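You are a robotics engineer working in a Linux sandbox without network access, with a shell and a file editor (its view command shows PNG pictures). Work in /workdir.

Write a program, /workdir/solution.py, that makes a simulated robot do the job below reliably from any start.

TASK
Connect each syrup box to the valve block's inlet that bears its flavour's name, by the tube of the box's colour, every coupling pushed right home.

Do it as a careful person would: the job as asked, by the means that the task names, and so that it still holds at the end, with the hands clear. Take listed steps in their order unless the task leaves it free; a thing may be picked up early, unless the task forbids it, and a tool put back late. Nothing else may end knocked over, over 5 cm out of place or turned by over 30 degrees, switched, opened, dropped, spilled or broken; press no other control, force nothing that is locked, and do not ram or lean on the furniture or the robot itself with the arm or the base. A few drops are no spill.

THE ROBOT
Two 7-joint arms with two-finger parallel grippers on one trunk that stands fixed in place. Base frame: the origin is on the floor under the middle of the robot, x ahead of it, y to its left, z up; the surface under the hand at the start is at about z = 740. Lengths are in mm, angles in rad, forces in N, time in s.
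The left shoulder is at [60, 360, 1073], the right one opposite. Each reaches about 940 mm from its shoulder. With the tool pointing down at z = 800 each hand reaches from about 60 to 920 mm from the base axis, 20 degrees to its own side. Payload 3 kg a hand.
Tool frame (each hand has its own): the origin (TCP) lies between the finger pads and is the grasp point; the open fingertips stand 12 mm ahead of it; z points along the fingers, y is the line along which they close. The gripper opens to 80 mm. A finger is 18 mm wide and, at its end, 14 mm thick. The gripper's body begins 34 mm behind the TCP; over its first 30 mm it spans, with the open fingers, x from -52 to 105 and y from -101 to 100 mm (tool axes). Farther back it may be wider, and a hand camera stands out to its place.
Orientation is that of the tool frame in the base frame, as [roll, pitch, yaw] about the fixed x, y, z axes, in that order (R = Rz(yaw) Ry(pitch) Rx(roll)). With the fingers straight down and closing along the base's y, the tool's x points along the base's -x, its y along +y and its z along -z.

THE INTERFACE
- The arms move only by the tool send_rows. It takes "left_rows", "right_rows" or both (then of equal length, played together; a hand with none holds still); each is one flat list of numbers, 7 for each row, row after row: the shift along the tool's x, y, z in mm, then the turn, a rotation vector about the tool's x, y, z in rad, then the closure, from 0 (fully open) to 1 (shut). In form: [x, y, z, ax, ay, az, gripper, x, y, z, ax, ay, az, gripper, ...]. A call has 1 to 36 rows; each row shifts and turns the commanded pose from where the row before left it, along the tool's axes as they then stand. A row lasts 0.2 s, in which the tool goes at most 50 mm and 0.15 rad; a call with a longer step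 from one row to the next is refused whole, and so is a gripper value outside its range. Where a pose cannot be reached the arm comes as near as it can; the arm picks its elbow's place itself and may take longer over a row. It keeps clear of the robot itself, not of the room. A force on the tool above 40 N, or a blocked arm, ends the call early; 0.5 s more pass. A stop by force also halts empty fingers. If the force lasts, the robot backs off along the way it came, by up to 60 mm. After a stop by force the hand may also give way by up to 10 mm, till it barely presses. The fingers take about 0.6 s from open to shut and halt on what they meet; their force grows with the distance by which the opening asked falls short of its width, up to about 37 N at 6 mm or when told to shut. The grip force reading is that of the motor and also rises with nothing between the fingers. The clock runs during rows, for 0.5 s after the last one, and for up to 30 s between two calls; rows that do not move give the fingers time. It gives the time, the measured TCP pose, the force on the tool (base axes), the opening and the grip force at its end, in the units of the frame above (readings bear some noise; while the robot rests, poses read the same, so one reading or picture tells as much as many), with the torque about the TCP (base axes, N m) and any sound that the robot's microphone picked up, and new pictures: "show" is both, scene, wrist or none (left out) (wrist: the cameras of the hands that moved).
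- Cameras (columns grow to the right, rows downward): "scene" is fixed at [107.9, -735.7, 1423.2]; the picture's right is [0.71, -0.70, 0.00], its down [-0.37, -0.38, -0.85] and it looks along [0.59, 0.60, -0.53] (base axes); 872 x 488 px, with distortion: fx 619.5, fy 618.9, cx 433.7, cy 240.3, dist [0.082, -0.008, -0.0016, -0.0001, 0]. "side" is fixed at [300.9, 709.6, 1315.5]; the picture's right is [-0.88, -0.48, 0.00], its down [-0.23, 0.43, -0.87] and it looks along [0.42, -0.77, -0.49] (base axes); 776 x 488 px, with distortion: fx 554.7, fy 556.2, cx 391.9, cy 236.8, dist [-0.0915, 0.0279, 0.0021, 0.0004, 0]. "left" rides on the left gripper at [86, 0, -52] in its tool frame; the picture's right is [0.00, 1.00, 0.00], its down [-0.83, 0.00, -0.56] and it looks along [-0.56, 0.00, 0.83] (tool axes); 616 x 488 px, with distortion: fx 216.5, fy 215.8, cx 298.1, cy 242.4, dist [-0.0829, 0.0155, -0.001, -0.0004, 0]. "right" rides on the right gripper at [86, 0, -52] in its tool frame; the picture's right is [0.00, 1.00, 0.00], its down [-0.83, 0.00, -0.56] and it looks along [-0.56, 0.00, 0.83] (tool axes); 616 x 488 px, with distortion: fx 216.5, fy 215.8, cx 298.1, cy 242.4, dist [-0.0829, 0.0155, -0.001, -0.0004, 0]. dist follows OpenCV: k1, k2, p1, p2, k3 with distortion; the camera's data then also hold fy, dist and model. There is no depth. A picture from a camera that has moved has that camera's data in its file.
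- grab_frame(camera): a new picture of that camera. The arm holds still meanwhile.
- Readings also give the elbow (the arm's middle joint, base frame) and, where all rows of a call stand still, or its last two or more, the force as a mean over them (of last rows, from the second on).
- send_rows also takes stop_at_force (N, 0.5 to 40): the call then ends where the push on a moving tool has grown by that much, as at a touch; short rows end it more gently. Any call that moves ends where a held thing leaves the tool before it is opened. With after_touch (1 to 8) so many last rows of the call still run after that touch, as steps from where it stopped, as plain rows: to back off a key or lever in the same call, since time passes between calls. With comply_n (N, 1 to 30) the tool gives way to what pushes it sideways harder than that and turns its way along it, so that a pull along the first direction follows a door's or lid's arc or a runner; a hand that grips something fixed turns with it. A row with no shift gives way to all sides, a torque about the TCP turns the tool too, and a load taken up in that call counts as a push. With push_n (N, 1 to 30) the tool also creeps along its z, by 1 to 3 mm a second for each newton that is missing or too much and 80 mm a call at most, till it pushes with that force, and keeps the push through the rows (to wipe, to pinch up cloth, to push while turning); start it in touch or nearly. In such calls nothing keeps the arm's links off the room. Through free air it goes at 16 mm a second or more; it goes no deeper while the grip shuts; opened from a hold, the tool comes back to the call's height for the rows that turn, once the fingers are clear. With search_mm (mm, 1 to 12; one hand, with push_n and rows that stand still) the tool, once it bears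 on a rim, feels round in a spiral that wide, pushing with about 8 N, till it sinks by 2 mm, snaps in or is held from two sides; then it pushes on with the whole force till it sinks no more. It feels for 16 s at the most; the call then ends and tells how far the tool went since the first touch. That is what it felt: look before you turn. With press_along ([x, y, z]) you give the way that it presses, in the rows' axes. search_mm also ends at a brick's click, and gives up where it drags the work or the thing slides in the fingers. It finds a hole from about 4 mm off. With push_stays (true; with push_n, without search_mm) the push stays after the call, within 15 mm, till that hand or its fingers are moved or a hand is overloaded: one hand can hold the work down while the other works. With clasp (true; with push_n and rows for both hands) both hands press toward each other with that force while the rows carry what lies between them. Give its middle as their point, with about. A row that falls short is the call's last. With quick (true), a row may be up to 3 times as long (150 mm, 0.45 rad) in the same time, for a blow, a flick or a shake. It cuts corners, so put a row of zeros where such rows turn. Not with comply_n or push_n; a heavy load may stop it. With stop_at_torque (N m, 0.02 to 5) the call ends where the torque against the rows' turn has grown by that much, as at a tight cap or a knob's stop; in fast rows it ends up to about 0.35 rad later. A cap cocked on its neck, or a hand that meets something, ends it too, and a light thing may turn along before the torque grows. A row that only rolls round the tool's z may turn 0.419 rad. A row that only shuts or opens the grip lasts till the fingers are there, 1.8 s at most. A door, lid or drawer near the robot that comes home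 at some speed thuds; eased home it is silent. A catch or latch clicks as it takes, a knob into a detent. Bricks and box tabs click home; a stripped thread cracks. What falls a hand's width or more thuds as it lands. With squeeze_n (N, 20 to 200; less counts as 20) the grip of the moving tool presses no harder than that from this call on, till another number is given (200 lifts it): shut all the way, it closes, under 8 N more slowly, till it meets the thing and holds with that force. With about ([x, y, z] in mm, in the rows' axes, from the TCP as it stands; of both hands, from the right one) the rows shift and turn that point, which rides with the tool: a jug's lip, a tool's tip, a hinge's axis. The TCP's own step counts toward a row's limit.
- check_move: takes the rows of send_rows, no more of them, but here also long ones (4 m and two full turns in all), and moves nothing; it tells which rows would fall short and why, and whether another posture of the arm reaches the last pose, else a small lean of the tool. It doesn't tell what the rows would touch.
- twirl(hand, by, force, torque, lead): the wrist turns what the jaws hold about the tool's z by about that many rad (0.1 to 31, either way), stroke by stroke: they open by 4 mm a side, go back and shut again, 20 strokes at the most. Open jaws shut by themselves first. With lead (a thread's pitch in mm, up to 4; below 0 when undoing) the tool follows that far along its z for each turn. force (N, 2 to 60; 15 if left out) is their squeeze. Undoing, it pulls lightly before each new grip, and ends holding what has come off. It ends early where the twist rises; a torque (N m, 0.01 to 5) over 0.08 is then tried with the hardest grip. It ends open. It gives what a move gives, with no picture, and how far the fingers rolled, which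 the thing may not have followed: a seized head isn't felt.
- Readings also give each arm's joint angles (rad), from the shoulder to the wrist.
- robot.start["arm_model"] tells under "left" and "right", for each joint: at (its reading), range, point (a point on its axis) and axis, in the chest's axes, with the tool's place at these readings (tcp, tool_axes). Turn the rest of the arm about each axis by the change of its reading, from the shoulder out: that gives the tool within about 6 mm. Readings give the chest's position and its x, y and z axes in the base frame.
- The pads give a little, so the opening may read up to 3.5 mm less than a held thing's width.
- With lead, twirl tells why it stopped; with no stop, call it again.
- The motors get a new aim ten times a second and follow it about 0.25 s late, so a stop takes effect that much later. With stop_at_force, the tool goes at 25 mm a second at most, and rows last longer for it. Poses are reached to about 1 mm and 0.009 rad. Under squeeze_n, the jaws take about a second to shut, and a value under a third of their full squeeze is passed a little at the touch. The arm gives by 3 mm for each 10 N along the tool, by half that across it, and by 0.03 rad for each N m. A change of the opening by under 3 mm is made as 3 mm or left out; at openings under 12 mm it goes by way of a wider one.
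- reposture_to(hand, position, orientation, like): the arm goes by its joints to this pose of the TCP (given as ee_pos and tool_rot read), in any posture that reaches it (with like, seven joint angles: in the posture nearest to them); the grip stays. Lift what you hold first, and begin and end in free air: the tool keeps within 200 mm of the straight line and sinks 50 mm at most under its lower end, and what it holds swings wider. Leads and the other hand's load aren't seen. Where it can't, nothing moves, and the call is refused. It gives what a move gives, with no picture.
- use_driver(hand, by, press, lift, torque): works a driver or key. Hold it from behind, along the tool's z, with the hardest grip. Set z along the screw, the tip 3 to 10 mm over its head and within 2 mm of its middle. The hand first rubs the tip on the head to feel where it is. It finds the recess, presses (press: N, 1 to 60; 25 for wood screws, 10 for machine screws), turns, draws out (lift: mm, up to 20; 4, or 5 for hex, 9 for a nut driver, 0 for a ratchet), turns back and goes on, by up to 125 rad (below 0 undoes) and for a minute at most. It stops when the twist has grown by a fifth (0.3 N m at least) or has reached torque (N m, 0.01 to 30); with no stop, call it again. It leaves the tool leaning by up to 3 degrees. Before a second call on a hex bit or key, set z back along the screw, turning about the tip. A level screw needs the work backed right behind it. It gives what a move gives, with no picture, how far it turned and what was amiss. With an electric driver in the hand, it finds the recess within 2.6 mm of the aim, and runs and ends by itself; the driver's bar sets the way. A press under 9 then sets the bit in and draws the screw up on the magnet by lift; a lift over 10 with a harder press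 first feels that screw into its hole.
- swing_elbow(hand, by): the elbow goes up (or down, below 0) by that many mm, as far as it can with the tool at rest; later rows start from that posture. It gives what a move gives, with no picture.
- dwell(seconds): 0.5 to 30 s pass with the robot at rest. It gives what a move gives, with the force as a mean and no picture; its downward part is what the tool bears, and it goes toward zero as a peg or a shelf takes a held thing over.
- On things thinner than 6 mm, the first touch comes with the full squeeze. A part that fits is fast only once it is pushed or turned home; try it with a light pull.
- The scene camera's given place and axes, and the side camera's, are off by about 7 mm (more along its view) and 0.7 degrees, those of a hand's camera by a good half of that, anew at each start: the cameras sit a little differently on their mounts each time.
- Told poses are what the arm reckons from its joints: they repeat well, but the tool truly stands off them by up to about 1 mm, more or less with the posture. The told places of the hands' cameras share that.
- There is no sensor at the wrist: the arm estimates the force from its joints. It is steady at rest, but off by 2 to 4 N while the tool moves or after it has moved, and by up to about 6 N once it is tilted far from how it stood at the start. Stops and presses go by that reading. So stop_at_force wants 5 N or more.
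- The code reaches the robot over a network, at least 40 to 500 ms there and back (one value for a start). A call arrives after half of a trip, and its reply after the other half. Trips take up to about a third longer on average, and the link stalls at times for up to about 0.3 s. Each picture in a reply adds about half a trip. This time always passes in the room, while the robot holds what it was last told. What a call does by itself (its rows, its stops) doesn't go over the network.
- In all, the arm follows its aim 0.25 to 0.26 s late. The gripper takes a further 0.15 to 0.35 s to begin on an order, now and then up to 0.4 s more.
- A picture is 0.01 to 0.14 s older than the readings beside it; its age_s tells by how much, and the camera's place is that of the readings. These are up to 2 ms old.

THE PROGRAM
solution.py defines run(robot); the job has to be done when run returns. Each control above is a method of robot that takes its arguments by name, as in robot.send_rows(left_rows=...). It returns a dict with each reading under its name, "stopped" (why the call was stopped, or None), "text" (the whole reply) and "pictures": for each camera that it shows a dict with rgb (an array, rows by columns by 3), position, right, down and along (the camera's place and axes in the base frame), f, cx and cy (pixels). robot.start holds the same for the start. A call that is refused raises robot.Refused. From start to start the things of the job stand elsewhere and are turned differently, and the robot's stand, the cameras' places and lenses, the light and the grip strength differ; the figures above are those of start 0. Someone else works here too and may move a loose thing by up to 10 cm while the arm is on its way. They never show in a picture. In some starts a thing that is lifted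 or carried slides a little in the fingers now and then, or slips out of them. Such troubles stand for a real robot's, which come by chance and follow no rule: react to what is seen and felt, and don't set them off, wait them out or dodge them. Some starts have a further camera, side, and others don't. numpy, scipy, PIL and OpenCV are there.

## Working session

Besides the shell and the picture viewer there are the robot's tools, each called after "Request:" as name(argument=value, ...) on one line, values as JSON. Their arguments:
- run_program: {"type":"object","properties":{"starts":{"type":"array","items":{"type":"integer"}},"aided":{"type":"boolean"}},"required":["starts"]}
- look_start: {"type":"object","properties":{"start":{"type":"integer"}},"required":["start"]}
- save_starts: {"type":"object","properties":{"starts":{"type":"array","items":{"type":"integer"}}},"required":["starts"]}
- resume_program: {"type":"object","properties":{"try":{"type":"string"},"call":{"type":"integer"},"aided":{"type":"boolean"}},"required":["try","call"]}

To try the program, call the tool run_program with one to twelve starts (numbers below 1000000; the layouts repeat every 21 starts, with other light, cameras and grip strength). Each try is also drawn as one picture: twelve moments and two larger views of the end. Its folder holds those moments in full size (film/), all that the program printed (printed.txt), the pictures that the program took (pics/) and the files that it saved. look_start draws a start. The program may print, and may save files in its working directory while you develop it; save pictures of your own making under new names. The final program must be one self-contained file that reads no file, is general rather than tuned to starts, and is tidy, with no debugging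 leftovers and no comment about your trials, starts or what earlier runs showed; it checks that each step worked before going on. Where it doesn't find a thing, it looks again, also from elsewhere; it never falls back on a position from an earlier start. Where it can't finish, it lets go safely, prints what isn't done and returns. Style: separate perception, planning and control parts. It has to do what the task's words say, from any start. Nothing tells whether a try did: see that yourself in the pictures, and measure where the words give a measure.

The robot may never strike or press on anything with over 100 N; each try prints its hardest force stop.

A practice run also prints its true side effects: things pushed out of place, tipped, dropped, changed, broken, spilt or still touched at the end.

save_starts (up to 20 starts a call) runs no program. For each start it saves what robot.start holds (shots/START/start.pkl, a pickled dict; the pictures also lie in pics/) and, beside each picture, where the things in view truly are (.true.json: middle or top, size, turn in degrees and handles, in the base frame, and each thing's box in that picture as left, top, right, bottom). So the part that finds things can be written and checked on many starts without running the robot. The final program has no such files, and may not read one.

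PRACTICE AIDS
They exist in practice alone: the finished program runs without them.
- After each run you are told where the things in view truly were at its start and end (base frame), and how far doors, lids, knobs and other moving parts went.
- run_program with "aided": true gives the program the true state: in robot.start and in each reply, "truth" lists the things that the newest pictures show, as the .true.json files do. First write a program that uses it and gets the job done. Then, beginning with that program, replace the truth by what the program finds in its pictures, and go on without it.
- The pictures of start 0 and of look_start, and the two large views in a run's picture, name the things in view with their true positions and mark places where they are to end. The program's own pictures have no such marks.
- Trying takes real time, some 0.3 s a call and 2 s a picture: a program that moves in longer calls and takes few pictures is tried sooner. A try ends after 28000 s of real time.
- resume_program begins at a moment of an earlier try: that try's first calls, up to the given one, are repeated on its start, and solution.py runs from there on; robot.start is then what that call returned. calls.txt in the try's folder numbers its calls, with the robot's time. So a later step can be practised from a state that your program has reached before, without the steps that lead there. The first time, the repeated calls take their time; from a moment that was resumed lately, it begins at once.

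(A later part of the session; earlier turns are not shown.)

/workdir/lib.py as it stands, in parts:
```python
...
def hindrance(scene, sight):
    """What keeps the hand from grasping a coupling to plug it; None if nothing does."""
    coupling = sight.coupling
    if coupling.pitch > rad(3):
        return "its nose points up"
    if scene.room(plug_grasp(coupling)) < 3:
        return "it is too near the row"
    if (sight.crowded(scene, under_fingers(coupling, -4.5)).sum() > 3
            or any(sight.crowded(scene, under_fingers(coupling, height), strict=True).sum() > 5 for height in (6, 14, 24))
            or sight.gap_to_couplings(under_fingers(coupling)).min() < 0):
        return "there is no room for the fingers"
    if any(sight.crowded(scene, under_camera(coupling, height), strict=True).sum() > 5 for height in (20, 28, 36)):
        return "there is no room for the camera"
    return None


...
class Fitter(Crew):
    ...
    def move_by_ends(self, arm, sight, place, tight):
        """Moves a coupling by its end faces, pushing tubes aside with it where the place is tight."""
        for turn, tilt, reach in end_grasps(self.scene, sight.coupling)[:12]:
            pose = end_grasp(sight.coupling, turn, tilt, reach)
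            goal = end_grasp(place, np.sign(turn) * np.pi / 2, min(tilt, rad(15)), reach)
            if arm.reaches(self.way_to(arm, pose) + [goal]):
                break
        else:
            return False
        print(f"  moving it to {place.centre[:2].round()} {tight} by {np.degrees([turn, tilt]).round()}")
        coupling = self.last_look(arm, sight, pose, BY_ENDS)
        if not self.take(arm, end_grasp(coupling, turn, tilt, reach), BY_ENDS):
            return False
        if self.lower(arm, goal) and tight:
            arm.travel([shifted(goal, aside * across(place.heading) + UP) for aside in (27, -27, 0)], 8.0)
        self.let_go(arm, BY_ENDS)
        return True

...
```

Request:
run_program(starts=[0,16,18,4], aided=true)

```text
start 0: the program crashed; ended at 934 s after 365 calls; force stops 1, the hardest at 46 N; side effects: w lagoon tube is still touched; picture: runs/020_start0/film.png
truly, at the start (base frame, mm): red tube middle [730.0, 8.0, 744.0]; red coupling middle [718.0, 281.0, 748.0], turned 100.0 degrees; red coupling middle [769.0, -263.0, 748.0], turned 71.0 degrees; yellow tube middle [654.0, -217.0, 744.0]; yellow coupling middle [610.0, 52.0, 748.0], turned 9.0 degrees; yellow coupling middle [711.0, -484.0, 748.0], turned 50.0 degrees; green tube middle [773.0, -106.0, 744.0]; green coupling middle [749.0, 167.0, 748.0], turned 91.0 degrees; green coupling middle [794.0, -379.0, 748.0], turned 15.0 degrees; blue tube middle [698.0, -114.0, 744.0]; blue coupling middle [702.0, 160.0, 748.0], turned 43.0 degrees; blue coupling middle [711.0, -387.0, 748.0], turned 48.0 degrees; purple tube middle [649.0, 3.0, 744.0]; purple coupling middle [635.0, 276.0, 748.0], turned 17.0 degrees; purple coupling middle [643.0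, -271.0, 748.0], turned -95.0 degrees; tonic syrup box middle [880.0, 190.0, 840.0], turned -90.0 degrees
truly, at the end (base frame, mm): red tube middle [700.0, 39.0, 744.0]; red coupling middle [674.0, 312.0, 749.0], turned 109.0 degrees; red coupling middle [707.0, -234.0, 749.0], turned 3.0 degrees; yellow tube middle [659.0, 32.0, 785.0]; yellow coupling middle [769.0, -132.0, 793.0], turned 172.0 degrees; yellow coupling middle [783.0, 190.0, 792.0], turned 99.0 degrees; green tube middle [665.0, -76.0, 766.0]; green coupling middle [784.0, 80.0, 792.0], turned 54.0 degrees; green coupling middle [789.0, -214.0, 792.0], turned -89.0 degrees; blue tube middle [629.0, -264.0, 861.0]; blue coupling middle [669.0, -327.0, 795.0], turned 166.0 degrees; blue coupling middle [759.0, -94.0, 793.0], turned -4.0 degrees; purple tube middle [610.0, -134.0, 744.0]; purple coupling middle [664.0, 134.0, 749.0], turned -7.0 degrees; purple coupling middle [521.0, -391.0, 734.0], turned -114.0 degrees; lagoon syrup box middle [766.0, -305.0, 840.0], turned -77.0 degrees
[364] MISHAP the tube slipped out of the fingers
   STOP 365 stopped in row 2 (right hand): the force on the tool passed its limit at 46 N (the readings are from after the stop); the commanded pose is now the measured one
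Traceback (most recent call last):
  File "solution.py", line 8, in run
    job.work()
    ~~~~~~~~^^
  File "/workdir/lib.py", line 1444, in work
    self.scan()
    ~~~~~~~~~^^
  File "/workdir/lib.py", line 1119, in scan
    arm = self.call_on(side)
  File "/workdir/lib.py", line 1088, in call_on
    self.park(self.arms[-side])
    ~~~~~~~~~^^^^^^^^^^^^^^^^^^
  File "/workdir/lib.py", line 1083, in park
    arm.travel(self.way_to(arm, pose, 230.0), 48.0, 0.14)
    ~~~~~~~~~~^^^^^^^^^^^^^^^^^^^^^^^^^^^^^^^^^^^^^^^^^^^
  File "/workdir/lib.py", line 1006, in travel
    raise Mishap(f"the {self.hand} arm was stopped: {stopped}")
lib.Mishap: the right arm was stopped: stopped in row 2 (right hand): the force on the tool passed its limit at 46 N (the readings are from after the stop); the commanded pose is now the measured one

start 16: the program ran to its end; ended at 1397 s after 507 calls; force stops 0; side effects: w tonic tube a on the floor; w tonic tube b on the floor; w lime tube a on the floor; w lime tube b on the floor; picture: runs/020_start16/film.png
truly, at the start (base frame, mm): red tube middle [736.0, 98.0, 744.0]; red coupling middle [753.0, 371.0, 748.0], turned 91.0 degrees; red coupling middle [718.0, -176.0, 748.0], turned 5.0 degrees; yellow tube middle [608.0, -101.0, 744.0]; yellow coupling middle [616.0, 173.0, 748.0], turned 7.0 degrees; yellow coupling middle [595.0, -374.0, 748.0], turned 56.0 degrees; green tube middle [760.0, -106.0, 744.0]; green coupling middle [755.0, 168.0, 748.0], turned 97.0 degrees; green coupling middle [764.0, -380.0, 748.0], turned 10.0 degrees; blue tube middle [696.0, -147.0, 744.0]; blue coupling middle [701.0, 127.0, 748.0], turned 23.0 degrees; blue coupling middle [690.0, -421.0, 748.0], turned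 12.0 degrees; purple tube middle [631.0, 11.0, 746.0]; purple coupling middle [680.0, 280.0, 748.0], turned -2.0 degrees; purple coupling middle [537.0, -243.0, 748.0], turned -180.0 degrees; berry syrup box middle [878.0, -352.0, 840.0], turned -94.0 degrees
truly, at the end (base frame, mm): red tube middle [664.0, 193.0, 764.0]; red coupling middle [784.0, 34.0, 792.0], turned 60.0 degrees; red coupling middle [784.0, 350.0, 792.0], turned 96.0 degrees; yellow tube middle [535.0, 0.0, 8.0]; yellow coupling middle [374.0, 132.0, 9.0], turned -156.0 degrees; yellow coupling middle [694.0, 123.0, 9.0], turned 161.0 degrees; green tube middle [512.0, 77.0, 4.0]; green coupling middle [783.0, 110.0, 9.0], turned 87.0 degrees; green coupling middle [245.0, 24.0, 9.0], turned 110.0 degrees; blue tube middle [650.0, -122.0, 765.0]; blue coupling middle [783.0, -230.0, 792.0], turned 86.0 degrees; blue coupling middle [784.0, -8.0, 792.0], turned -141.0 degrees; purple tube middle [651.0, -215.0, 768.0]; purple coupling middle [783.0, -345.0, 792.0], turned 85.0 degrees; purple coupling middle [783.0, -92.0, 792.0], turned -132.0 degrees
[101] MISHAP the coupling did not take in the port
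[120] MISHAP no loose end of the tube is in sight
[132] MISHAP no loose end of the tube is in sight
[144] MISHAP no loose end of the tube is in sight
[281] MISHAP the coupling did not take in the port
[300] MISHAP no loose end of the tube is in sight
[312] MISHAP no loose end of the tube is in sight
[325] MISHAP no loose end of the tube is in sight
OPEN [0, 2, 2, 0, 0]

start 18: the program ran to its end; ended at 1737 s after 653 calls; force stops 0; side effects: none; picture: runs/020_start18/film.png
truly, at the start (base frame, mm): red tube middle [746.0, -75.0, 744.0]; red coupling middle [750.0, 199.0, 748.0], turned 110.0 degrees; red coupling middle [783.0, -344.0, 748.0], turned -73.0 degrees; yellow tube middle [661.0, -232.0, 744.0]; yellow coupling middle [646.0, 41.0, 748.0], turned 5.0 degrees; yellow coupling middle [674.0, -506.0, 748.0], turned 178.0 degrees; green tube middle [767.0, -230.0, 744.0]; green coupling middle [772.0, 44.0, 748.0], turned 76.0 degrees; green coupling middle [760.0, -504.0, 748.0], turned 3.0 degrees; blue tube middle [706.0, -168.0, 744.0]; blue coupling middle [693.0, 106.0, 748.0], turned 47.0 degrees; blue coupling middle [722.0, -441.0, 748.0], turned 50.0 degrees; purple tube middle [604.0, -163.0, 744.0]; purple coupling middle [595.0, 111.0, 748.0], turned 5.0 degrees; purple coupling middle [616.0, -436.0, 748.0], turned 172.0 degrees; tonic syrup box middle [880.0, 140.0, 840.0], turned -90.0 degrees
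truly, at the end (base frame, mm): red tube middle [662.0, 91.0, 770.0]; red coupling middle [784.0, -66.0, 792.0], turned 89.0 degrees; red coupling middle [784.0, 250.0, 792.0], turned 90.0 degrees; yellow tube middle [657.0, -4.0, 767.0]; yellow coupling middle [782.0, -150.0, 792.0], turned -89.0 degrees; yellow coupling middle [784.0, 140.0, 792.0], turned 87.0 degrees; green tube middle [655.0, -102.0, 764.0]; green coupling middle [784.0, 30.0, 792.0], turned 14.0 degrees; green coupling middle [784.0, -234.0, 792.0], turned -112.0 degrees; blue tube middle [650.0, -222.0, 765.0]; blue coupling middle [784.0, -330.0, 792.0], turned 89.0 degrees; blue coupling middle [784.0, -108.0, 792.0], turned 179.0 degrees; purple tube middle [653.0, -322.0, 767.0]; purple coupling middle [785.0, -440.0, 792.0], turned 91.0 degrees; purple coupling middle [784.0, -192.0, 792.0], turned 108.0 degrees
[202] MISHAP the coupling could not be freed
[217]    share 1 [795. 140. 792.] 0.1111111111111111 False
OPEN [0, 0, 0, 0, 0]

start 4: the program crashed; ended at 541 s after 193 calls; force stops 2, the hardest at 40 N; side effects: none; picture: runs/020_start4/film.png
truly, at the start (base frame, mm): red tube middle [732.0, 126.0, 744.0]; red coupling middle [734.0, 400.0, 748.0], turned 98.0 degrees; red coupling middle [751.0, -147.0, 748.0], turned 58.0 degrees; yellow tube middle [605.0, 45.0, 744.0]; yellow coupling middle [591.0, 316.0, 748.0], turned -1.0 degrees; yellow coupling middle [662.0, -222.0, 748.0], turned 155.0 degrees; green tube middle [767.0, -11.0, 744.0]; green coupling middle [771.0, 263.0, 748.0], turned 76.0 degrees; green coupling middle [762.0, -285.0, 748.0], turned 16.0 degrees; blue tube middle [706.0, -38.0, 744.0]; blue coupling middle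 [692.0, 236.0, 748.0], turned 58.0 degrees; blue coupling middle [723.0, -311.0, 748.0], turned 67.0 degrees; purple tube middle [626.0, 79.0, 746.0]; purple coupling middle [680.0, 348.0, 748.0], turned 18.0 degrees; purple coupling middle [575.0, -190.0, 748.0], turned -139.0 degrees; lagoon syrup box middle [880.0, -130.0, 840.0], turned -90.0 degrees
truly, at the end (base frame, mm): red tube middle [732.0, 126.0, 744.0]; red coupling middle [734.0, 400.0, 748.0], turned 94.0 degrees; red coupling middle [751.0, -147.0, 748.0], turned 61.0 degrees; yellow tube middle [613.0, 72.0, 744.0]; yellow coupling middle [604.0, 345.0, 748.0], turned 9.0 degrees; yellow coupling middle [646.0, -200.0, 749.0], turned -172.0 degrees; green tube middle [767.0, -11.0, 744.0]; green coupling middle [771.0, 263.0, 748.0], turned 76.0 degrees; green coupling middle [762.0, -285.0, 748.0], turned 16.0 degrees; blue tube middle [649.0, -23.0, 768.0]; blue coupling middle [783.0, 92.0, 792.0], turned -90.0 degrees; blue coupling middle [784.0, -130.0, 792.0], turned -89.0 degrees; purple tube middle [629.0, 8.0, 746.0]; purple coupling middle [667.0, 279.0, 749.0], turned 169.0 degrees; purple coupling middle [619.0, -265.0, 749.0], turned 0.0 degrees; cola syrup box middle [861.0, 507.0, 840.0], turned -68.0 degrees
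   STOP 192 stopped in row 8 (left hand): the force on the tool passed its limit at 40 N (the readings are from after the stop); the commanded pose is now the measured one
[192] MISHAP the left arm was stopped: stopped in row 8 (left hand): the force on the tool passed its limit at 40 N (the readings are from after the stop); the commanded pose is now the measured one
   STOP 193 stopped in row 3 (left hand): the force on the tool passed its limit at 40 N (the readings are from after the stop); the commanded pose is now the measured one
Traceback (most recent call last):
  File "solution.py", line 8, in run
    job.work()
    ~~~~~~~~^^
  File "/workdir/lib.py", line 1444, in work
    self.scan()
    ~~~~~~~~~^^
  File "/workdir/lib.py", line 1122, in scan
    views.append(self.look(arm, look_pose(eye, [self.scene.face_x - 150, y, self.scene.table_z])))
                 ~~~~~~~~~^^^^^^^^^^^^^^^^^^^^^^^^^^^^^^^^^^^^^^^^^^^^^^^^^^^^^^^^^^^^^^^^^^^^^^^
  File "/workdir/lib.py", line 1092, in look
    return tint(arm.look(self.way_to(arm, pose)), self.scene.palette, self.scene.table_z)
                ~~~~~~~~^^^^^^^^^^^^^^^^^^^^^^^^
  File "/workdir/lib.py", line 1061, in look
    self.travel(way, step, 0.14, rest=1, show="wrist")
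    ~~~~~~~~~~~^^^^^^^^^^^^^^^^^^^^^^^^^^^^^^^^^^^^^^^
  File "/workdir/lib.py", line 1006, in travel
    raise Mishap(f"the {self.hand} arm was stopped: {stopped}")
lib.Mishap: the left arm was stopped: stopped in row 3 (left hand): the force on the tool passed its limit at 40 N (the readings are from after the stop); the commanded pose is now the measured one
```

```bash
cd /workdir; cat > lg.sh <<'EOF'
#!/bin/bash
# lg.sh RUN [from] [to]
python3 - "$@" <<'PY'
import sys,re
a=int(sys.argv[2]) if len(sys.argv)>2 else 0; b=int(sys.argv[3]) if len(sys.argv)>3 else 10**6
for l in open(f'/workdir/runs/{sys.argv[1]}/log.txt'):
    m=re.match(r'\[(\d+) (\d+)s\]',l)
    if m and a<=int(m[1])<=b:
        l=re.sub(r'(?<=.)\[\d+ \d+s\]','',l); l=re.sub(r' \d+s\]',']',l,1); l=re.sub(r' +',' ',l).replace('[ ','[').replace('coupling ','c').replace('heading','h').replace('pitch','p').replace('it is too ','').replace('there is no room for the','no room').replace('moving it to','->').replace('. ',' ').replace('.]',']')
        print(l.rstrip()[:150])
PY
EOF
chmod +x lg.sh; ./lg.sh 020_start0 150; echo; ./lg.sh 020_start4 130; echo; ./lg.sh 020_start16 0 300
```

```text
[151] roll 0 found 9.6 off [-0 -0.7 -0.2] 10.1/-13 14.7/-9! 13.2/9
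[155] saved
[155] == tube 3
[159] c1 at [598.5 199.3 749 ], h 90 p 0: None
[163] c4 at [614.5 -294.4 749 ], h -95 p 0: None
[164] -> [623 -399] False by [90 0]
[169] grip [0.4 0.3 -0.8] [-1.3 0.1 0.7] 28.1
[178] c4 at [626.6 -398.4 749 ], h -89 p 0: None
[178] saved
[181] c3 at [711.1 -380.9 749 ], h -85 p 0: near the row
[182] -> [677 -381] False by [90 0]
[185] grip [0.5 0.1 -1.6] [-0.1 0 1.5] 28.1
[194] c3 at [671.1 -373.3 751.3], h -93 p -14: no room fingers
[195] -> [671 -493] False by [90 0]
[198] grip [1.1 -0.3 -0.4] [-0.9 1.1 3.8] 28.1
[207] c3 at [668.2 -491.4 749 ], h -87 p 0: None
[211] grip [0.1 0.5 -0.4] [-1.6 -2 -1.1] 14.8
[223] port off by [0.2 0.1 0 ]
[231] roll 0 found 9.5 off [-0 -0 0.9] 10.2/-13 10.9/-18 15.3/-14! 14.2/7
[235] saved
[238] c3 at [621.7 -472.7 749 ], h -73 p 0: None
[242] grip [0.1 -0.6 0.4] [-0.8 0.2 -0.4] 14.4
[245] port off by [-0.2 2.1 0 ]
[256] roll 0 found 9.3 off [0 0.7 3.1] 10.2/-10 11.1/-16 15.2/-12! 15.0/8
[260] saved
[260] == tube 1
[263] c4 at [628.2 -398.3 749 ], h -90 p 0: no room camera
[267] c0 at [719 278.8 749 ], h 94 p 0: near the row
[268] -> [677 309] False by [-90 0]
[273] grip [0.2 -0.6 -1.8] [-1.9 -3.3 0.3] 28.1
[282] c0 at [675.4 309.9 749 ], h 94 p 0: None
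[282] saved
[285] c1 at [598 204.9 749 ], h 90 p 0: None
[289] grip [0.2 0.2 0.1] [0.5 -3.7 -0.5] 14.8
[301] port off by [1 -0.2 0 ]
[311] roll 0 found 12.5 off [-0 -1.2 0.1] 13.1/-14 17.4/-11! 15.9/8
[315] saved
[318] c1 at [621 317.8 749 ], h 73 p 0: None
[322] grip [0.2 0.1 -0 ] [0.4 -1.6 1 ] 14.8
[325] port off by [0.3 0.2 0 ]
[336] roll 0 found 11.6 off [0 -0.2 -0.5] 12.3/-14 13.5/-19 17.6/-13! 16.4/7
[340] saved
[340] == tube 4
[343] c0 at [675.2 309.4 749 ], h 94 p 0: no room fingers
[343] saved
[350] c4 at [631.1 -257.6 749 ], h -98 p 0: no room fingers
[351] -> [629 -423] False by [90 0]
[354] grip [0.3 0.3 -1.6] [-1.1 -0.5 -0.8] 28.1
[357] the tube caught [633 -350 821] [3.3 2.2 -2.9]
[359] the tube caught [623 -369 829] [3.9 5.9 -3 ]
[361] the tube caught [604 -368 854] [4.3 9 -3.8]
[363] the tube caught [620 -376 862] [2.7 9.5 -3.6]
[364] MISHAP the tube slipped out of the fingers

[132] c3 at [710.5 233 749 ], h 57 p 0: near the row
[133] -> [621 248] False by [-90 10]
[136] grip [0.5 0.6 -0.9] [0.4 1.6 3.4] 28.0
[145] c3 at [622.1 253.5 749 ], h 78 p 0: None
[152] grip [-0.5 0.1 -0.5] [1.5 1.4 0.6] 15.6
[155] port off by [0.2 -0.1 0 ]
[163] roll 0 found 11.5 off [0 -0.5 -0.1] 12.2/-14 12.7/-18 17.1/-14! 16.2/7
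[167] saved
[167] == tube 2
[170] c1 at [589.4 312.1 749 ], h 84 p 0: None
[171] -> [603 342] False by [-90 0]
[177] grip [-0.6 0.3 -1.9] [0.2 1.3 1.7] 28.0
[186] c1 at [604.5 341.4 749 ], h 88 p 0: None
[190] c4 at [619 -261.2 749 ], h -90 p 0: None
[192] MISHAP the left arm was stopped: stopped in row 8 (left hand): the force on the tool passed its limit at 40 N (the readings are from after the s

[24] saved
[24] [795.8 -50 793.1] (np.float64(543.8010991599419), np.float64(588.3576778972141), np.float64(-610.35335158866)) [2, 2, 2, 2, 2]
[24] == tube 2
[29] c1 at [617.3 170.1 749.1], h 88 p 0: None
[30] -> [628 245] False by [-90 0]
[36] grip [-0.1 0.5 -1.2] [-0.1 0.1 0.1] 28.1
[45] c1 at [628.7 246.2 749.1], h 88 p 0: None
[49] c4 at [538.9 -241.5 749.4], h -116 p -1: None
[50] -> [622 -347] False by [90 0]
[53] grip [0.2 -0.4 -1.6] [0.7 0 -1.5] 28.1
[62] c4 at [624 -346.7 749.1], h -85 p 0: no room fingers
[62] saved
[66] c2 at [754.1 164 751.6], h 90 p 1: near the row
[67] -> [586 164] False by [-90 20]
[70] grip [0.6 -0.2 -1.3] [0.1 0.2 1.1] 28.1
[79] c2 at [581.5 163.6 749.1], h 105 p 0: None
[83] grip [0.5 0.3 -0.1] [-0.4 -2.4 -1.3] 14.9
[86] port off by [0.3 -0.3 0 ]
[100] roll 0 found 9.9 off [0 -0.2 -1.6] 9.9/-12 10.1/-23 12.1/-22 14.1/-24 21.2/-8 23.3/-11 21.1/3
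[101] MISHAP the cdid not take in the port
[120] == tube 2
[120] MISHAP no loose end of the tube is in sight
[132] == tube 2
[132] MISHAP no loose end of the tube is in sight
[144] == tube 2
[144] MISHAP no loose end of the tube is in sight
[158] == tube 3
[162] c1 at [628.5 245.6 749.1], h 87 p 0: None
[166] c4 at [623.3 -346.2 749.1], h -86 p 0: no room fingers
[166] saved
[169] c3 at [692.2 -411.8 749.1], h -79 p 0: near the row
[170] -> [676 -412] False by [90 0]
[173] grip [0.3 0.1 -1.4] [1.5 -0.7 -0.8] 28.1
[182] c3 at [677 -410.8 749.1], h -87 p 0: None
[187] grip [-0.8 -0.3 0 ] [0.1 1 -1.9] 14.9
[199] port off by [0.5 0.4 0 ]
[210] roll 0 found 9.5 off [-0 -0.3 -0.5] 9.9/-10 11.0/-16 15.1/-10! 14.9/9
[214] saved
[217] c3 at [616.5 -429.9 749.1], h -72 p 0: None
[221] grip [0.2 0 0.1] [1.5 -0.2 -1.8] 15.2
[224] port off by [0 0.1 0 ]
[235] roll 0 found 9.7 off [0 0.2 0.2] 10.2/-12 11.6/-15 15.6/-11! 15.3/6
[239] saved
[239] == tube 1
[242] c4 at [623.3 -346.1 749.1], h -86 p 0: no room fingers
[246] c0 at [753.9 368.6 749.1], h 86 p 0: near the row
[246] saved
[249] c1 at [628.6 246.2 749.1], h 88 p 0: None
[256] grip [-1.2 -0.1 -1 ] [1.1 -2.8 -0.8] 14.9
[268] port off by [0.1 -0.1 0 ]
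[280] roll 0 found 9.4 off [-0 -0.8 -1.5] 9.5/-12 9.8/-22 10.8/-28 11.7/-31 8.9/2
[281] MISHAP the cdid not take in the port
[300] == tube 1
[300] MISHAP no loose end of the tube is in sight<stdin>:6: DeprecationWarning: 'count' is passed as positional argument
<stdin>:6: DeprecationWarning: 'count' is passed as positional argument
<stdin>:6: DeprecationWarning: 'count' is passed as positional argument
```

```bash
cd /workdir; ls; wc -l src/*; cat src/a_head.py src/b_view.py
```

```text
__pycache__
base.py
build.sh
camu.py
dbg.py
dev.py
ed.py
last.py
lg.sh
lib.py
mosaic.py
offl.py
pics
runs
sheet.py
shots
solution.py
src
start0
t_col.py
t_edge.py
t_ports.py
t_spot.py
t_tubes.py
t_v.py
tops.py
view
   62 src/a_head.py
   69 src/b_view.py
  191 src/c_ports.py
   75 src/d_labels.py
  164 src/e_tubes.py
  216 src/f_scene.py
  164 src/g_grasps.py
  121 src/h_arm.py
   86 src/i_eyes.py
  208 src/j_hands.py
   89 src/k_job.py
 1445 total
"""Connects each syrup box to the valve inlet of its flavour by the tube of its colour.

Parts: geometry and the model of the things, perception, planning, control, and the job itself.
Lengths are in mm, angles in rad, forces in N, all in the base frame unless said otherwise.
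"""
from dataclasses import dataclass, field
from itertools import product

import cv2
import numpy as np
from scipy import ndimage
from scipy.optimize import least_squares, linear_sum_assignment
from scipy.spatial.transform import Rotation

# ---------------------------------------------------------------------------------------------
# Geometry, and the model of the things
# ---------------------------------------------------------------------------------------------

rad = np.radians
UP = np.array([0.0, 0.0, 1.0])
SIDE = {"left": 1, "right": -1}
CAMERA_PLACE = np.array([86.0, 0.0, -52.0])   # in the tool frame

ROUGH_TABLE_Z = 740.0
PORT_HEIGHT = 52.0                      # a port's axis over the table
RING_RADIUS, INLET_RADIUS = 18.0, 14.5  # a box port's coloured ring, an inlet's dark disc
INLET_PITCH = 42.0
BOX_WIDTH, BOX_DEPTH, BOX_HEIGHT = 105.0, 170.0, 200.0
BLOCK_MARGIN, BLOCK_DEPTH, BLOCK_HEIGHT = 28.0, 130.0, 156.0
NOSE, BODY, RELIEF = 16.0, 30.0, 8.0    # a coupling's parts, from its tip back
BODY_RADIUS, RELIEF_RADIUS, TUBE_RADIUS = 8.4, 4.8, 3.3
TUBE_LENGTH = 495.0


def unit(v):
    return np.asarray(v, float) / np.linalg.norm(v)


def level(heading):
    """The level unit vector of a heading."""
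    return np.array([np.cos(heading), np.sin(heading), 0.0])


def across(heading):
    """The level unit vector to the left of a heading."""
    return np.array([-np.sin(heading), np.cos(heading), 0.0])


def heading_of(v):
    return float(np.arctan2(v[1], v[0]))


def wrap(angle):
    return (angle + np.pi) % (2 * np.pi) - np.pi


def tool_axes(heading, tilt):
    """Fingers down, leaning by tilt toward heading, closing across it, the camera behind."""
    z = np.sin(tilt) * level(heading) - np.cos(tilt) * UP
    y = across(heading)
    return np.column_stack([np.cross(y, z), y, z])


# ---------------------------------------------------------------------------------------------
# Perception: cameras
# ---------------------------------------------------------------------------------------------

class View:
    """A hand camera's picture. Its told pose is corrected by the mount error of that camera."""

    def __init__(self, picture, hand, mounts, opening=0.0):
        self.hand, self.mounts, self.opening = hand, mounts, opening
        self.rgb = np.asarray(picture["rgb"], np.float32)
        u, _, vt = np.linalg.svd(np.column_stack([picture[k] for k in ("right", "down", "along")]))
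        self.told = np.asarray(picture["position"], float), u @ vt
        self.focal = np.array([picture["f"], picture.get("fy", picture["f"])], float)
        self.centre = np.array([picture["cx"], picture["cy"]], float)
        self.dist = np.asarray(picture.get("dist", np.zeros(5)), float)

    def pose(self, mount=None):
        mount = self.mounts[self.hand] if mount is None else mount
        position, axes = self.told
        return position + axes @ mount[:3], axes @ cv2.Rodrigues(mount[3:])[0]

    def _normalised(self, points, mount=None):
        position, axes = self.pose(mount)
        local = (np.asarray(points, float) - position) @ axes
        depth = np.maximum(local[..., 2], 1e-3)
        return np.clip(local[..., 0] / depth, -3, 3), np.clip(local[..., 1] / depth, -3, 3)

    def project(self, points, mount=None):
        x, y = self._normalised(points, mount)
        k1, k2, p1, p2, k3 = self.dist
        r = x * x + y * y
        gain = 1 + r * (k1 + r * (k2 + r * k3))
        bent = np.stack([x * gain + 2 * p1 * x * y + p2 * (r + 2 * x * x),
                         y * gain + p1 * (r + 2 * y * y) + 2 * p2 * x * y], -1)
        return bent * self.focal + self.centre

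    def sees(self, points):
        """Which points lie in the picture and are not hidden by the hand's own body or fingers."""
        x, y = self._normalised(points)
        u, v = np.moveaxis(self.project(points), -1, 0)
        height, width = self.rgb.shape[:2]
        inside = (u > 1) & (u < width - 2) & (v > 1) & (v < height - 2) & (x * x + y * y < 4.5)
        aside = np.abs(x) - self.opening / 200 * (1 + 0.8 * np.maximum(y - 0.3, 0))
        finger = (y > 0.24) & (aside > -0.07) & (aside < 0.17 + 0.62 * np.maximum(y - 0.36, 0))
        return inside & (y < 0.72) & ~finger

    def sample(self, points, image=None):
        """The picture's values (or those of an image of its size) at points in space."""
        image = self.rgb if image is None else image
        uv = self.project(points).astype(np.float32)
        flat = uv.reshape(-1, 2)
        padded = np.resize(flat, (-(-len(flat) // 1024), 1024, 2))
        values = cv2.remap(image, padded, None, cv2.INTER_LINEAR, borderMode=cv2.BORDER_REPLICATE)
        return values.reshape((-1,) + image.shape[2:])[:len(flat)].reshape(uv.shape[:-1] + image.shape[2:])

    def distance(self, point):
        return float(np.linalg.norm(self.pose()[0] - point))


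def grey(rgb):
    return np.log(rgb.mean(-1) + 8.0)


def face_grid(origin, heading, rightward, upward):
    """Points on an upright face that is looked at along heading, as rows from the top down."""
    return (origin - np.asarray(rightward)[None, :, None] * across(heading)
            + np.asarray(upward)[::-1, None, None] * UP)
```

```bash
cd /workdir; cat src/f_scene.py src/g_grasps.py
```

```text
# ---------------------------------------------------------------------------------------------
# Planning: what is known of the work place, and the room that the hand needs in it
# ---------------------------------------------------------------------------------------------

def block_of_points(xs, ys, zs, step=14.0):
    axes = [np.linspace(*span, int(np.ptp(span) / step) + 2) for span in (xs, ys, zs)]
    return np.stack(np.meshgrid(*axes), -1).reshape(-1, 3)


HAND = np.concatenate([block_of_points((-9, 9), (-28, 28), (-34, 12)),          # fingers
                       block_of_points((-33, 33), (-102, 102), (-110, -34)),    # body
                       block_of_points((-52, -33), (-40, 40), (-110, -46)),     # plug on its far side
                       block_of_points((33, 108), (-40, 40), (-100, -46)),      # camera
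                       block_of_points((-52, 52), (-52, 52), (-290, -110), 30)])


@dataclass(eq=False)
class Tube:
    colour: int
    box: Port
    inlet: Port
    ends: list = field(default_factory=list)    # where its loose couplings were seen or left

    @property
    def side(self):
        """1 where its box is to the left of its inlet, -1 where to the right."""
        return 1 if self.box.centre[1] > self.inlet.centre[1] else -1

    @property
    def open_ports(self):
        return [port for port in (self.box, self.inlet) if not port.plugged]

    @property
    def outer_end(self):
        return max(self.ends, key=lambda end: self.side * end.centre[1])

    def note(self, old, new):
        self.ends = [new if end is old else end for end in self.ends]
        return new


@dataclass
class Scene:
    boxes: list
    inlets: list
    table_z: float
    edges: tuple = None         # the table's front x, left y and right y
    palette: np.ndarray = None
    tubes: list = None

    @property
    def middle(self):
        return np.mean([inlet.centre for inlet in self.inlets], axis=0)

    @property
    def face_x(self):
        return min(port.centre[0] for port in self.boxes + self.inlets)

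    def solids(self):
        """Boxes, block and plugged couplings as (front middle, heading, depth, width, bottom, top)."""
        span = np.linalg.norm(self.inlets[0].centre - self.inlets[-1].centre)
        solids = [(box.centre, box.heading, BOX_DEPTH, BOX_WIDTH, -PORT_HEIGHT, BOX_HEIGHT - PORT_HEIGHT)
                  for box in self.boxes]
        solids.append((self.middle, self.inlets[0].heading, BLOCK_DEPTH, span + 2 * BLOCK_MARGIN,
                       -PORT_HEIGHT, BLOCK_HEIGHT - PORT_HEIGHT))
        return solids + [(port.centre - 44 * port.way_in, port.heading, 44.0, 26.0, -PORT_HEIGHT, 12.0)
                         for port in self.boxes + self.inlets if port.plugged]

    def clearance(self, points):
        """How far each point is from the nearest solid; below 0 inside one."""
        nearest = np.inf
        for front, heading, depth, width, bottom, top in self.solids():
            local = (points - front) @ np.column_stack([level(heading), across(heading), UP])
            outside = np.abs(local - [depth / 2, 0, (bottom + top) / 2]) - [depth / 2, width / 2, (top - bottom) / 2]
            nearest = np.minimum(nearest, np.linalg.norm(np.maximum(outside, 0), axis=-1)
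                                 + np.minimum(outside.max(-1), 0))
        return nearest

    def room(self, pose):
        """How far the hand is from the nearest solid in a pose."""
        return float(self.clearance(pose[0] + HAND @ pose[1].T).min())

    def inside_edges(self, points):
        """How far points are from the table's nearest edge."""
        front, left, right = self.edges
        return np.minimum(points[..., 0] - front, np.minimum(left - points[..., 1], points[..., 1] - right))

    def plan_grid(self, y_range, height, step=PLAN_STEP):
        xs, ys = np.arange(self.edges[0] - 90, self.face_x + 60, step), np.arange(*y_range, step)
        return np.stack([*np.meshgrid(xs, ys, indexing="ij"), np.full((len(xs), len(ys)), self.table_z + height)], -1)


def between(start, goal, step=40.0, turn=0.12):
    """Poses on the straight way from one pose to another, without the first."""
    spin = Rotation.from_matrix(start[1].T @ goal[1]).as_rotvec()
    count = int(max(1, np.ceil(np.linalg.norm(goal[0] - start[0]) / step), np.ceil(np.linalg.norm(spin) / turn)))
    return [(start[0] + share * (goal[0] - start[0]), start[1] @ Rotation.from_rotvec(share * spin).as_matrix())
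            for share in np.arange(1, count + 1) / count]


def raised(pose, height):
    """The pose, straight above itself at no less than a height."""
    return np.array([*pose[0][:2], max(pose[0][2], height)]), pose[1]


def shifted(pose, shift):
    return pose[0] + shift, pose[1]


def route(scene, start, goal, height=95.0):
    """Way points from one pose to another: over the tubes, clear of the solids, turning by way of heading 0."""
    first, last = (raised(pose, scene.table_z + height) for pose in (start, goal))
    headings = [heading_of(pose[1][:, 1]) - np.pi / 2 for pose in (start, goal)]
    least = min(8.0, scene.room(start) - 1, scene.room(goal) - 1)
    for back in (np.inf, -70.0, -120.0, -170.0, -220.0):
        near, far = ((np.array([min(pose[0][0], scene.face_x + back), *pose[0][1:]]), pose[1]) for pose in (first, last))
        halfway = [((near[0] + far[0]) / 2, tool_axes(np.mean(wrap(np.array(headings))), rad(15)))]
        way = [first, near] + halfway * bool(np.ptp(wrap(np.array(headings))) > 2.6) + [far, last, goal]
        if all(scene.room(pose) > least for a, b in zip([start] + way, way) for pose in between(a, b, 25.0)):
            break
    return way


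def look_pose(eye, target):
    """The tool's pose that has its camera at eye, looking toward the row with target in the picture."""
    tilt = np.clip(np.arctan2(target[0] - eye[0], eye[2] - target[2]) - rad(31), rad(-10), rad(35))
    axes = tool_axes(0.0, tilt)
    return np.asarray(eye, float) - axes @ CAMERA_PLACE, axes


def first_looks(side):
    """Poses over the height of the boxes from which to find the row."""
    return [(np.array([670.0, side * y, ROUGH_TABLE_Z + 235]), tool_axes(0.0, rad(28))) for y in (340, 100)]


def survey_looks(ports, side):
    """Poses for one hand that face its half of the row, varied enough to calibrate its camera."""
    middle = np.median([port.centre for port in ports if not port.on_box] or [ports[0].centre], axis=0)
    outer = max(side * (port.centre[1] - middle[1]) for port in ports)
    x, z = min(port.centre[0] for port in ports), middle[2]
    looks = ((35, 0, 95, 20, 80), (15, 40, 125, 100, 100), (-10, 0, 95, 60, 180), (30, 0, 105, outer / 2, 130),
             (0, 75, 165, outer - 130, 70), (-10, 0, 95, outer - 60, 180), (30, -30, 110, outer - 40, 100),
             (30, 0, 100, outer + 15, 140))
    return [(np.array([x - back, side * max(side * middle[1] + out, -20), z + up]), tool_axes(side * rad(turn), rad(tilt)))
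            for tilt, turn, back, out, up in looks]


def close_looks(scene, point):
    """Three poses that see a point on the table from places in a triangle."""
    x = min(point[0] - 20, scene.face_x - 150)
    eyes = ((x, point[1] + 65, 195), (x - 95, point[1], 165), (x, point[1] - 65, 195))
    return [look_pose(np.array(eye) + scene.table_z * UP, point) for eye in eyes]


def read_scene(views, port_z, mounts):
    """The scene that the views show; None unless every box has its inlet beyond doubt."""
    ports = find_ports(views, port_z)
    for _ in range(2):
        if len(ports) < 4:
            return None
        calibrate(views, ports, mounts)
        ports = settle_ports(views, ports)
        boxes, inlets = ([port for port in ports if port.on_box == kind] for kind in (True, False))
        if len(boxes) != len(inlets) or len(inlets) < 2:
            return None
        line_up(inlets)
        for box in boxes:
            box.heading = face_heading(views, box)
    error = calibrate(views, ports, mounts)
    scene = Scene(boxes, inlets, np.mean([port.centre[2] for port in ports]) - PORT_HEIGHT)
    partners, margin = match_names(views, boxes, inlets)
    foot = scene.middle - PORT_HEIGHT * UP
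    reaches = [find_edge(views, foot, -level(0.0), (120, 450), (-300, 300)),
               find_edge(views, foot, across(0.0), (boxes[0].centre[1] - foot[1] + 60, 900), (30, 200)),
               find_edge(views, foot, -across(0.0), (foot[1] - boxes[-1].centre[1] + 60, 900), (-200, -30))]
    if error > 0.2 or margin < 0.15 or None in reaches:
        return None
    scene.edges = foot[0] - reaches[0], foot[1] + reaches[1], foot[1] - reaches[2]
    scene.palette = np.array([box_colour(views, box) for box in boxes])
    scene.tubes = [Tube(colour, box, inlet) for colour, (box, inlet) in enumerate(zip(boxes, partners))]
    return scene


def loose_couplings(scene, views, colour, y_range):
    """The couplings of a colour that are not plugged in, the best fitting first."""
    found = []
    for height in (8.0, 30.0, -20.0, -55.0):
        grid = scene.plan_grid(y_range, height)
        shaped = [view for view in views if view.pose()[0][2] > scene.table_z + 110]
        for guess in spot_couplings(shaped, colour, grid, scene.clearance(grid + (8.0 - height) * UP) > 0):
            nearest = sorted((view for view in shaped if view.sees(guess.centre)), key=lambda view: view.distance(guess.centre))
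            coupling = fit_coupling(nearest[:4], guess)
            if (coupling and coupling.misfit < 0.21
                    and all(np.linalg.norm(coupling.centre - port.centre) > 30 for port in scene.boxes + scene.inlets)
                    and all(np.linalg.norm(coupling.centre - other.centre) > 14 for other in found)):
                found.append(rested(scene, coupling))
        if found:
            break
    return sorted(found, key=lambda coupling: coupling.misfit)


def shows_coupling(views, port, colour):
    """Whether a coupling of that colour stands out of a port."""
    points = port.centre - np.outer(np.arange(12.0, 30.0, 2.0), port.way_in)
    nearest = sorted((view for view in views if view.sees(points).all()), key=lambda view: view.distance(port.centre))
    share = occupied(nearest[:4], points, [colour], strict=False).mean()
    if (share > 0.4) != port.plugged or 0.1 < share < 0.8: print('   share', colour, port.centre.round(), share, port.plugged)
    return share > 0.4


def rested(scene, coupling):
    """A coupling found about at the table's height lies flat on it."""
    if coupling.centre[2] < scene.table_z + 10.0 and scene.inside_edges(coupling.centre) > 0:
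        coupling.centre[2], coupling.pitch = scene.table_z + 8.0, 0.0
    return coupling

# ---------------------------------------------------------------------------------------------
# Planning: how to get at a coupling
# ---------------------------------------------------------------------------------------------

PLUG_TILT = rad(27.5)
GRIP_BACK, GRIP_OVER = 12.0, 8.5    # the TCP behind the middle of the held body, and over its axis


@dataclass(frozen=True)
class Grip:
    opening: float
    widths: tuple       # between which the opening lies with the right thing held
    squeeze: float
    press: float        # how much deeper than planned the fingers try to go


BY_SIDES = Grip(25.0, (13.0, 17.0), 200.0, 0.0)
BY_ENDS = Grip(42.0, (26.0, 39.0), 20.0, 2.0)
BY_TUBE = Grip(17.0, (1.5, 14.0), 20.0, 1.0)


@dataclass
class Sight:
    """A coupling from close by, with what lies round it."""
    coupling: Coupling
    views: list
    others: list

    def crowded(self, scene, points, strict=False):
        colours = [colour for colour in range(len(scene.palette)) if colour != self.coupling.colour]
        return occupied(self.views, points, colours, strict)

    def gap_to_couplings(self, points):
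        """How far points are, seen from above, from the sides of the other couplings."""
        axes = np.array([other.at(np.arange(-19.0, 30.0, 6.0)) for other in self.others]).reshape(-1, 3)
        return np.linalg.norm(points[..., None, :2] - axes[:, :2], axis=-1).min(-1, initial=1e3) - BODY_RADIUS


def plug_grasp(coupling):
    """The grasp by the body's sides from which a coupling can be pushed home."""
    axes = tool_axes(coupling.heading, PLUG_TILT + coupling.pitch)
    return coupling.at(-GRIP_BACK) + GRIP_OVER * np.cross(coupling.axis, across(coupling.heading)), axes


def end_grasp(coupling, turn, tilt=0.0, reach=0.0):
    """A grasp by the body's two end faces, the fingertips lying over the nose and the relief.

    It needs no room beside the coupling. The hand's heading is the coupling's plus turn, about a
    right angle. With reach, the middle of the fingertips stays that far short of the coupling.
    """
    axes = Rotation.from_rotvec(-coupling.pitch * across(coupling.heading)).as_matrix()
    axes = axes @ tool_axes(coupling.heading + turn, tilt)
    return coupling.centre + axes @ np.array([reach, 0.0, -17.0]), axes


def end_grasps(scene, coupling):
    """The end grasps that have room, as (turn, tilt, reach), the plainest first."""
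    rated = []
    for square, skew, (tilt, reach) in product((-90, 90), (0, -7, 7, -14, 14, -21, 21),
                                               ((0, 0), (10, 0), (20, 0), (26, 3), (30, 5), (33, 7))):
        grasp = rad(square + skew), rad(tilt), float(reach)
        heading = abs(wrap(coupling.heading + grasp[0]))
        if (heading < rad(115) and reach + BODY / 2 * abs(np.sin(rad(skew))) < 9
                and scene.room(end_grasp(coupling, *grasp)) > (2.0 if reach else 5.0)):
            rated.append((2.5 * abs(skew) + tilt + 3 * reach + 12 * heading, grasp))
    return [grasp for _, grasp in sorted(rated)]


def footprint(coupling, ahead, aside, height=0.0, step=2.5):
    """Points round a coupling: a span along it, a span to its left, a height over its axis."""
    local = block_of_points(ahead, aside, (height, height), step)[::2]
    return coupling.centre + local @ np.array([level(coupling.heading), across(coupling.heading), UP])


def under_fingers(coupling, height=0.0):
    reach = BY_SIDES.opening / 2 + 15
    return np.concatenate([footprint(coupling, (-24, 8), aside, height) for aside in ((-reach, -9), (9, reach))])


def under_camera(coupling, height=0.0):
    return footprint(coupling, (-135, -90), (-32, 32), height, 4.0)


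def hindrance(scene, sight):
    """What keeps the hand from grasping a coupling to plug it; None if nothing does."""
    coupling = sight.coupling
    if coupling.pitch > rad(3):
        return "its nose points up"
    if scene.room(plug_grasp(coupling)) < 3:
        return "it is too near the row"
    if (sight.crowded(scene, under_fingers(coupling, -4.5)).sum() > 3
            or any(sight.crowded(scene, under_fingers(coupling, height), strict=True).sum() > 5 for height in (6, 14, 24))
            or sight.gap_to_couplings(under_fingers(coupling)).min() < 0):
        return "there is no room for the fingers"
    if any(sight.crowded(scene, under_camera(coupling, height), strict=True).sum() > 5 for height in (20, 28, 36)):
        return "there is no room for the camera"
    return None


def free_places(scene, sight, side, allowed, tried):
    """Where to lay a coupling so that it can be grasped to plug, the best first.

    side is the way along the row that its nose is to point; allowed says which centres will do.
    With each place comes whether tubes next to it have to be pushed aside.
    """
    start = sight.coupling
    grid = scene.plan_grid((start.centre[1] - 330, start.centre[1] + 330), TUBE_RADIUS, 3.0)
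    aloft = np.any([sight.crowded(scene, grid + height * UP, strict=True) for height in range(18, 54, 6)], axis=0)
    to_tubes = 3.0 * ndimage.distance_transform_edt(~sight.crowded(scene, grid))
    to_loops = 3.0 * ndimage.distance_transform_edt(~aloft) if aloft.any() else np.full(aloft.shape, 1e3)
    to_couplings = sight.gap_to_couplings(grid)

    def gap(distances, points):
        index = np.clip(np.rint((points[:, :2] - grid[0, 0, :2]) / 3).astype(int), 0, np.array(distances.shape) - 1)
        return distances[index[:, 0], index[:, 1]].min()

    rated = []
    for centre in grid[::2, ::5].reshape(-1, 3) + (8.0 - TUBE_RADIUS) * UP:
        shift, inside = centre - start.centre, scene.inside_edges(centre)
        if inside < 40 or centre[0] > scene.face_x - 112 or not allowed(centre):
            continue
        place = Coupling(start.colour, centre, side * (np.pi / 2 - np.clip(shift[0] / 700, -0.15, 0.15)))
        body, fingers, camera = footprint(place, (-22, 28), (-8, 8), step=4), footprint(place, (-26, 14), (-28, 28), step=4), under_camera(place)
        spare = gap(to_tubes, fingers)
        cost = (0.5 * abs(shift[0]) + max(0.6 * side * shift[1], -1.2 * side * shift[1]) + 1.5 * max(85 - inside, 0)
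                + 2 * max(12 - spare, 0) + (spare < 6) * (15 + 6 * max(80 - inside, 0)) + 25 * max(7 - gap(to_tubes, body), 0)
                + 1.5 * max(6 - gap(to_couplings, fingers), 0) + 15 * (gap(to_couplings, camera) < 0)
                + 100 * (gap(to_loops, fingers) < 6) + 100 * (gap(to_loops, camera) < 6)
                + 80 * sum(np.linalg.norm(centre - earlier) < 35 for earlier in tried))
        rated.append((cost, len(rated), place, spare < 6))
    return ((place, tight) for _, _, place, tight in sorted(rated) if scene.room(plug_grasp(place)) > 9)


def tube_grasp(spot, turn, tilt):
    """A grasp across the tube at a spot on it, with the fingertips just past its underside."""
    axes = tool_axes(spot.heading + turn, tilt)
    return spot.centre - 2.5 * UP - axes @ np.array([9.0 * np.sign(tilt), 0.0, 12.0]), axes


def tube_grasps(scene, sight, avoid):
    """Ways to take a coupling's tube, as (spot, turn, tilt), the nearest to the coupling first."""
    coupling, rated = sight.coupling, []
    grid = scene.plan_grid(coupling.centre[1] + np.array([-240, 240]), TUBE_RADIUS)
    for spot in tube_spots(sight.views, coupling.colour, grid):
        away = np.linalg.norm(coupling.centre - spot.centre)
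        if away < 42 or scene.inside_edges(spot.centre) < 5:
            continue
        if (coupling.centre - spot.centre) @ spot.axis < 0:
            spot.heading = wrap(spot.heading + np.pi)
        beside = np.concatenate([footprint(spot, (-10, 10), aside) for aside in ((-23, -5), (5, 23))])
        for turn, tilt in product((0.0, np.pi), rad([0, 14, 26])):
            heading = abs(wrap(spot.heading + turn))
            if heading < rad(125) and scene.room(tube_grasp(spot, turn, tilt)) > 4:
                cost = (away + 15 * heading + 40 * tilt + 60 * (sight.crowded(scene, beside, strict=True).sum() > 2)
                        + 150 * (sight.gap_to_couplings(beside).min() < 0)
                        + 150 * sum(np.linalg.norm(spot.centre - earlier) < 25 for earlier in avoid))
                rated.append((cost, len(rated), spot, turn, tilt))
    return [grasp[2:] for grasp in sorted(rated)]


def plug_axes(port, roll):
    """The tool's axes for plugging a port, rolled about the coupling's own axis."""
    return Rotation.from_rotvec(roll * port.way_in).as_matrix() @ tool_axes(port.heading, PLUG_TILT)
```

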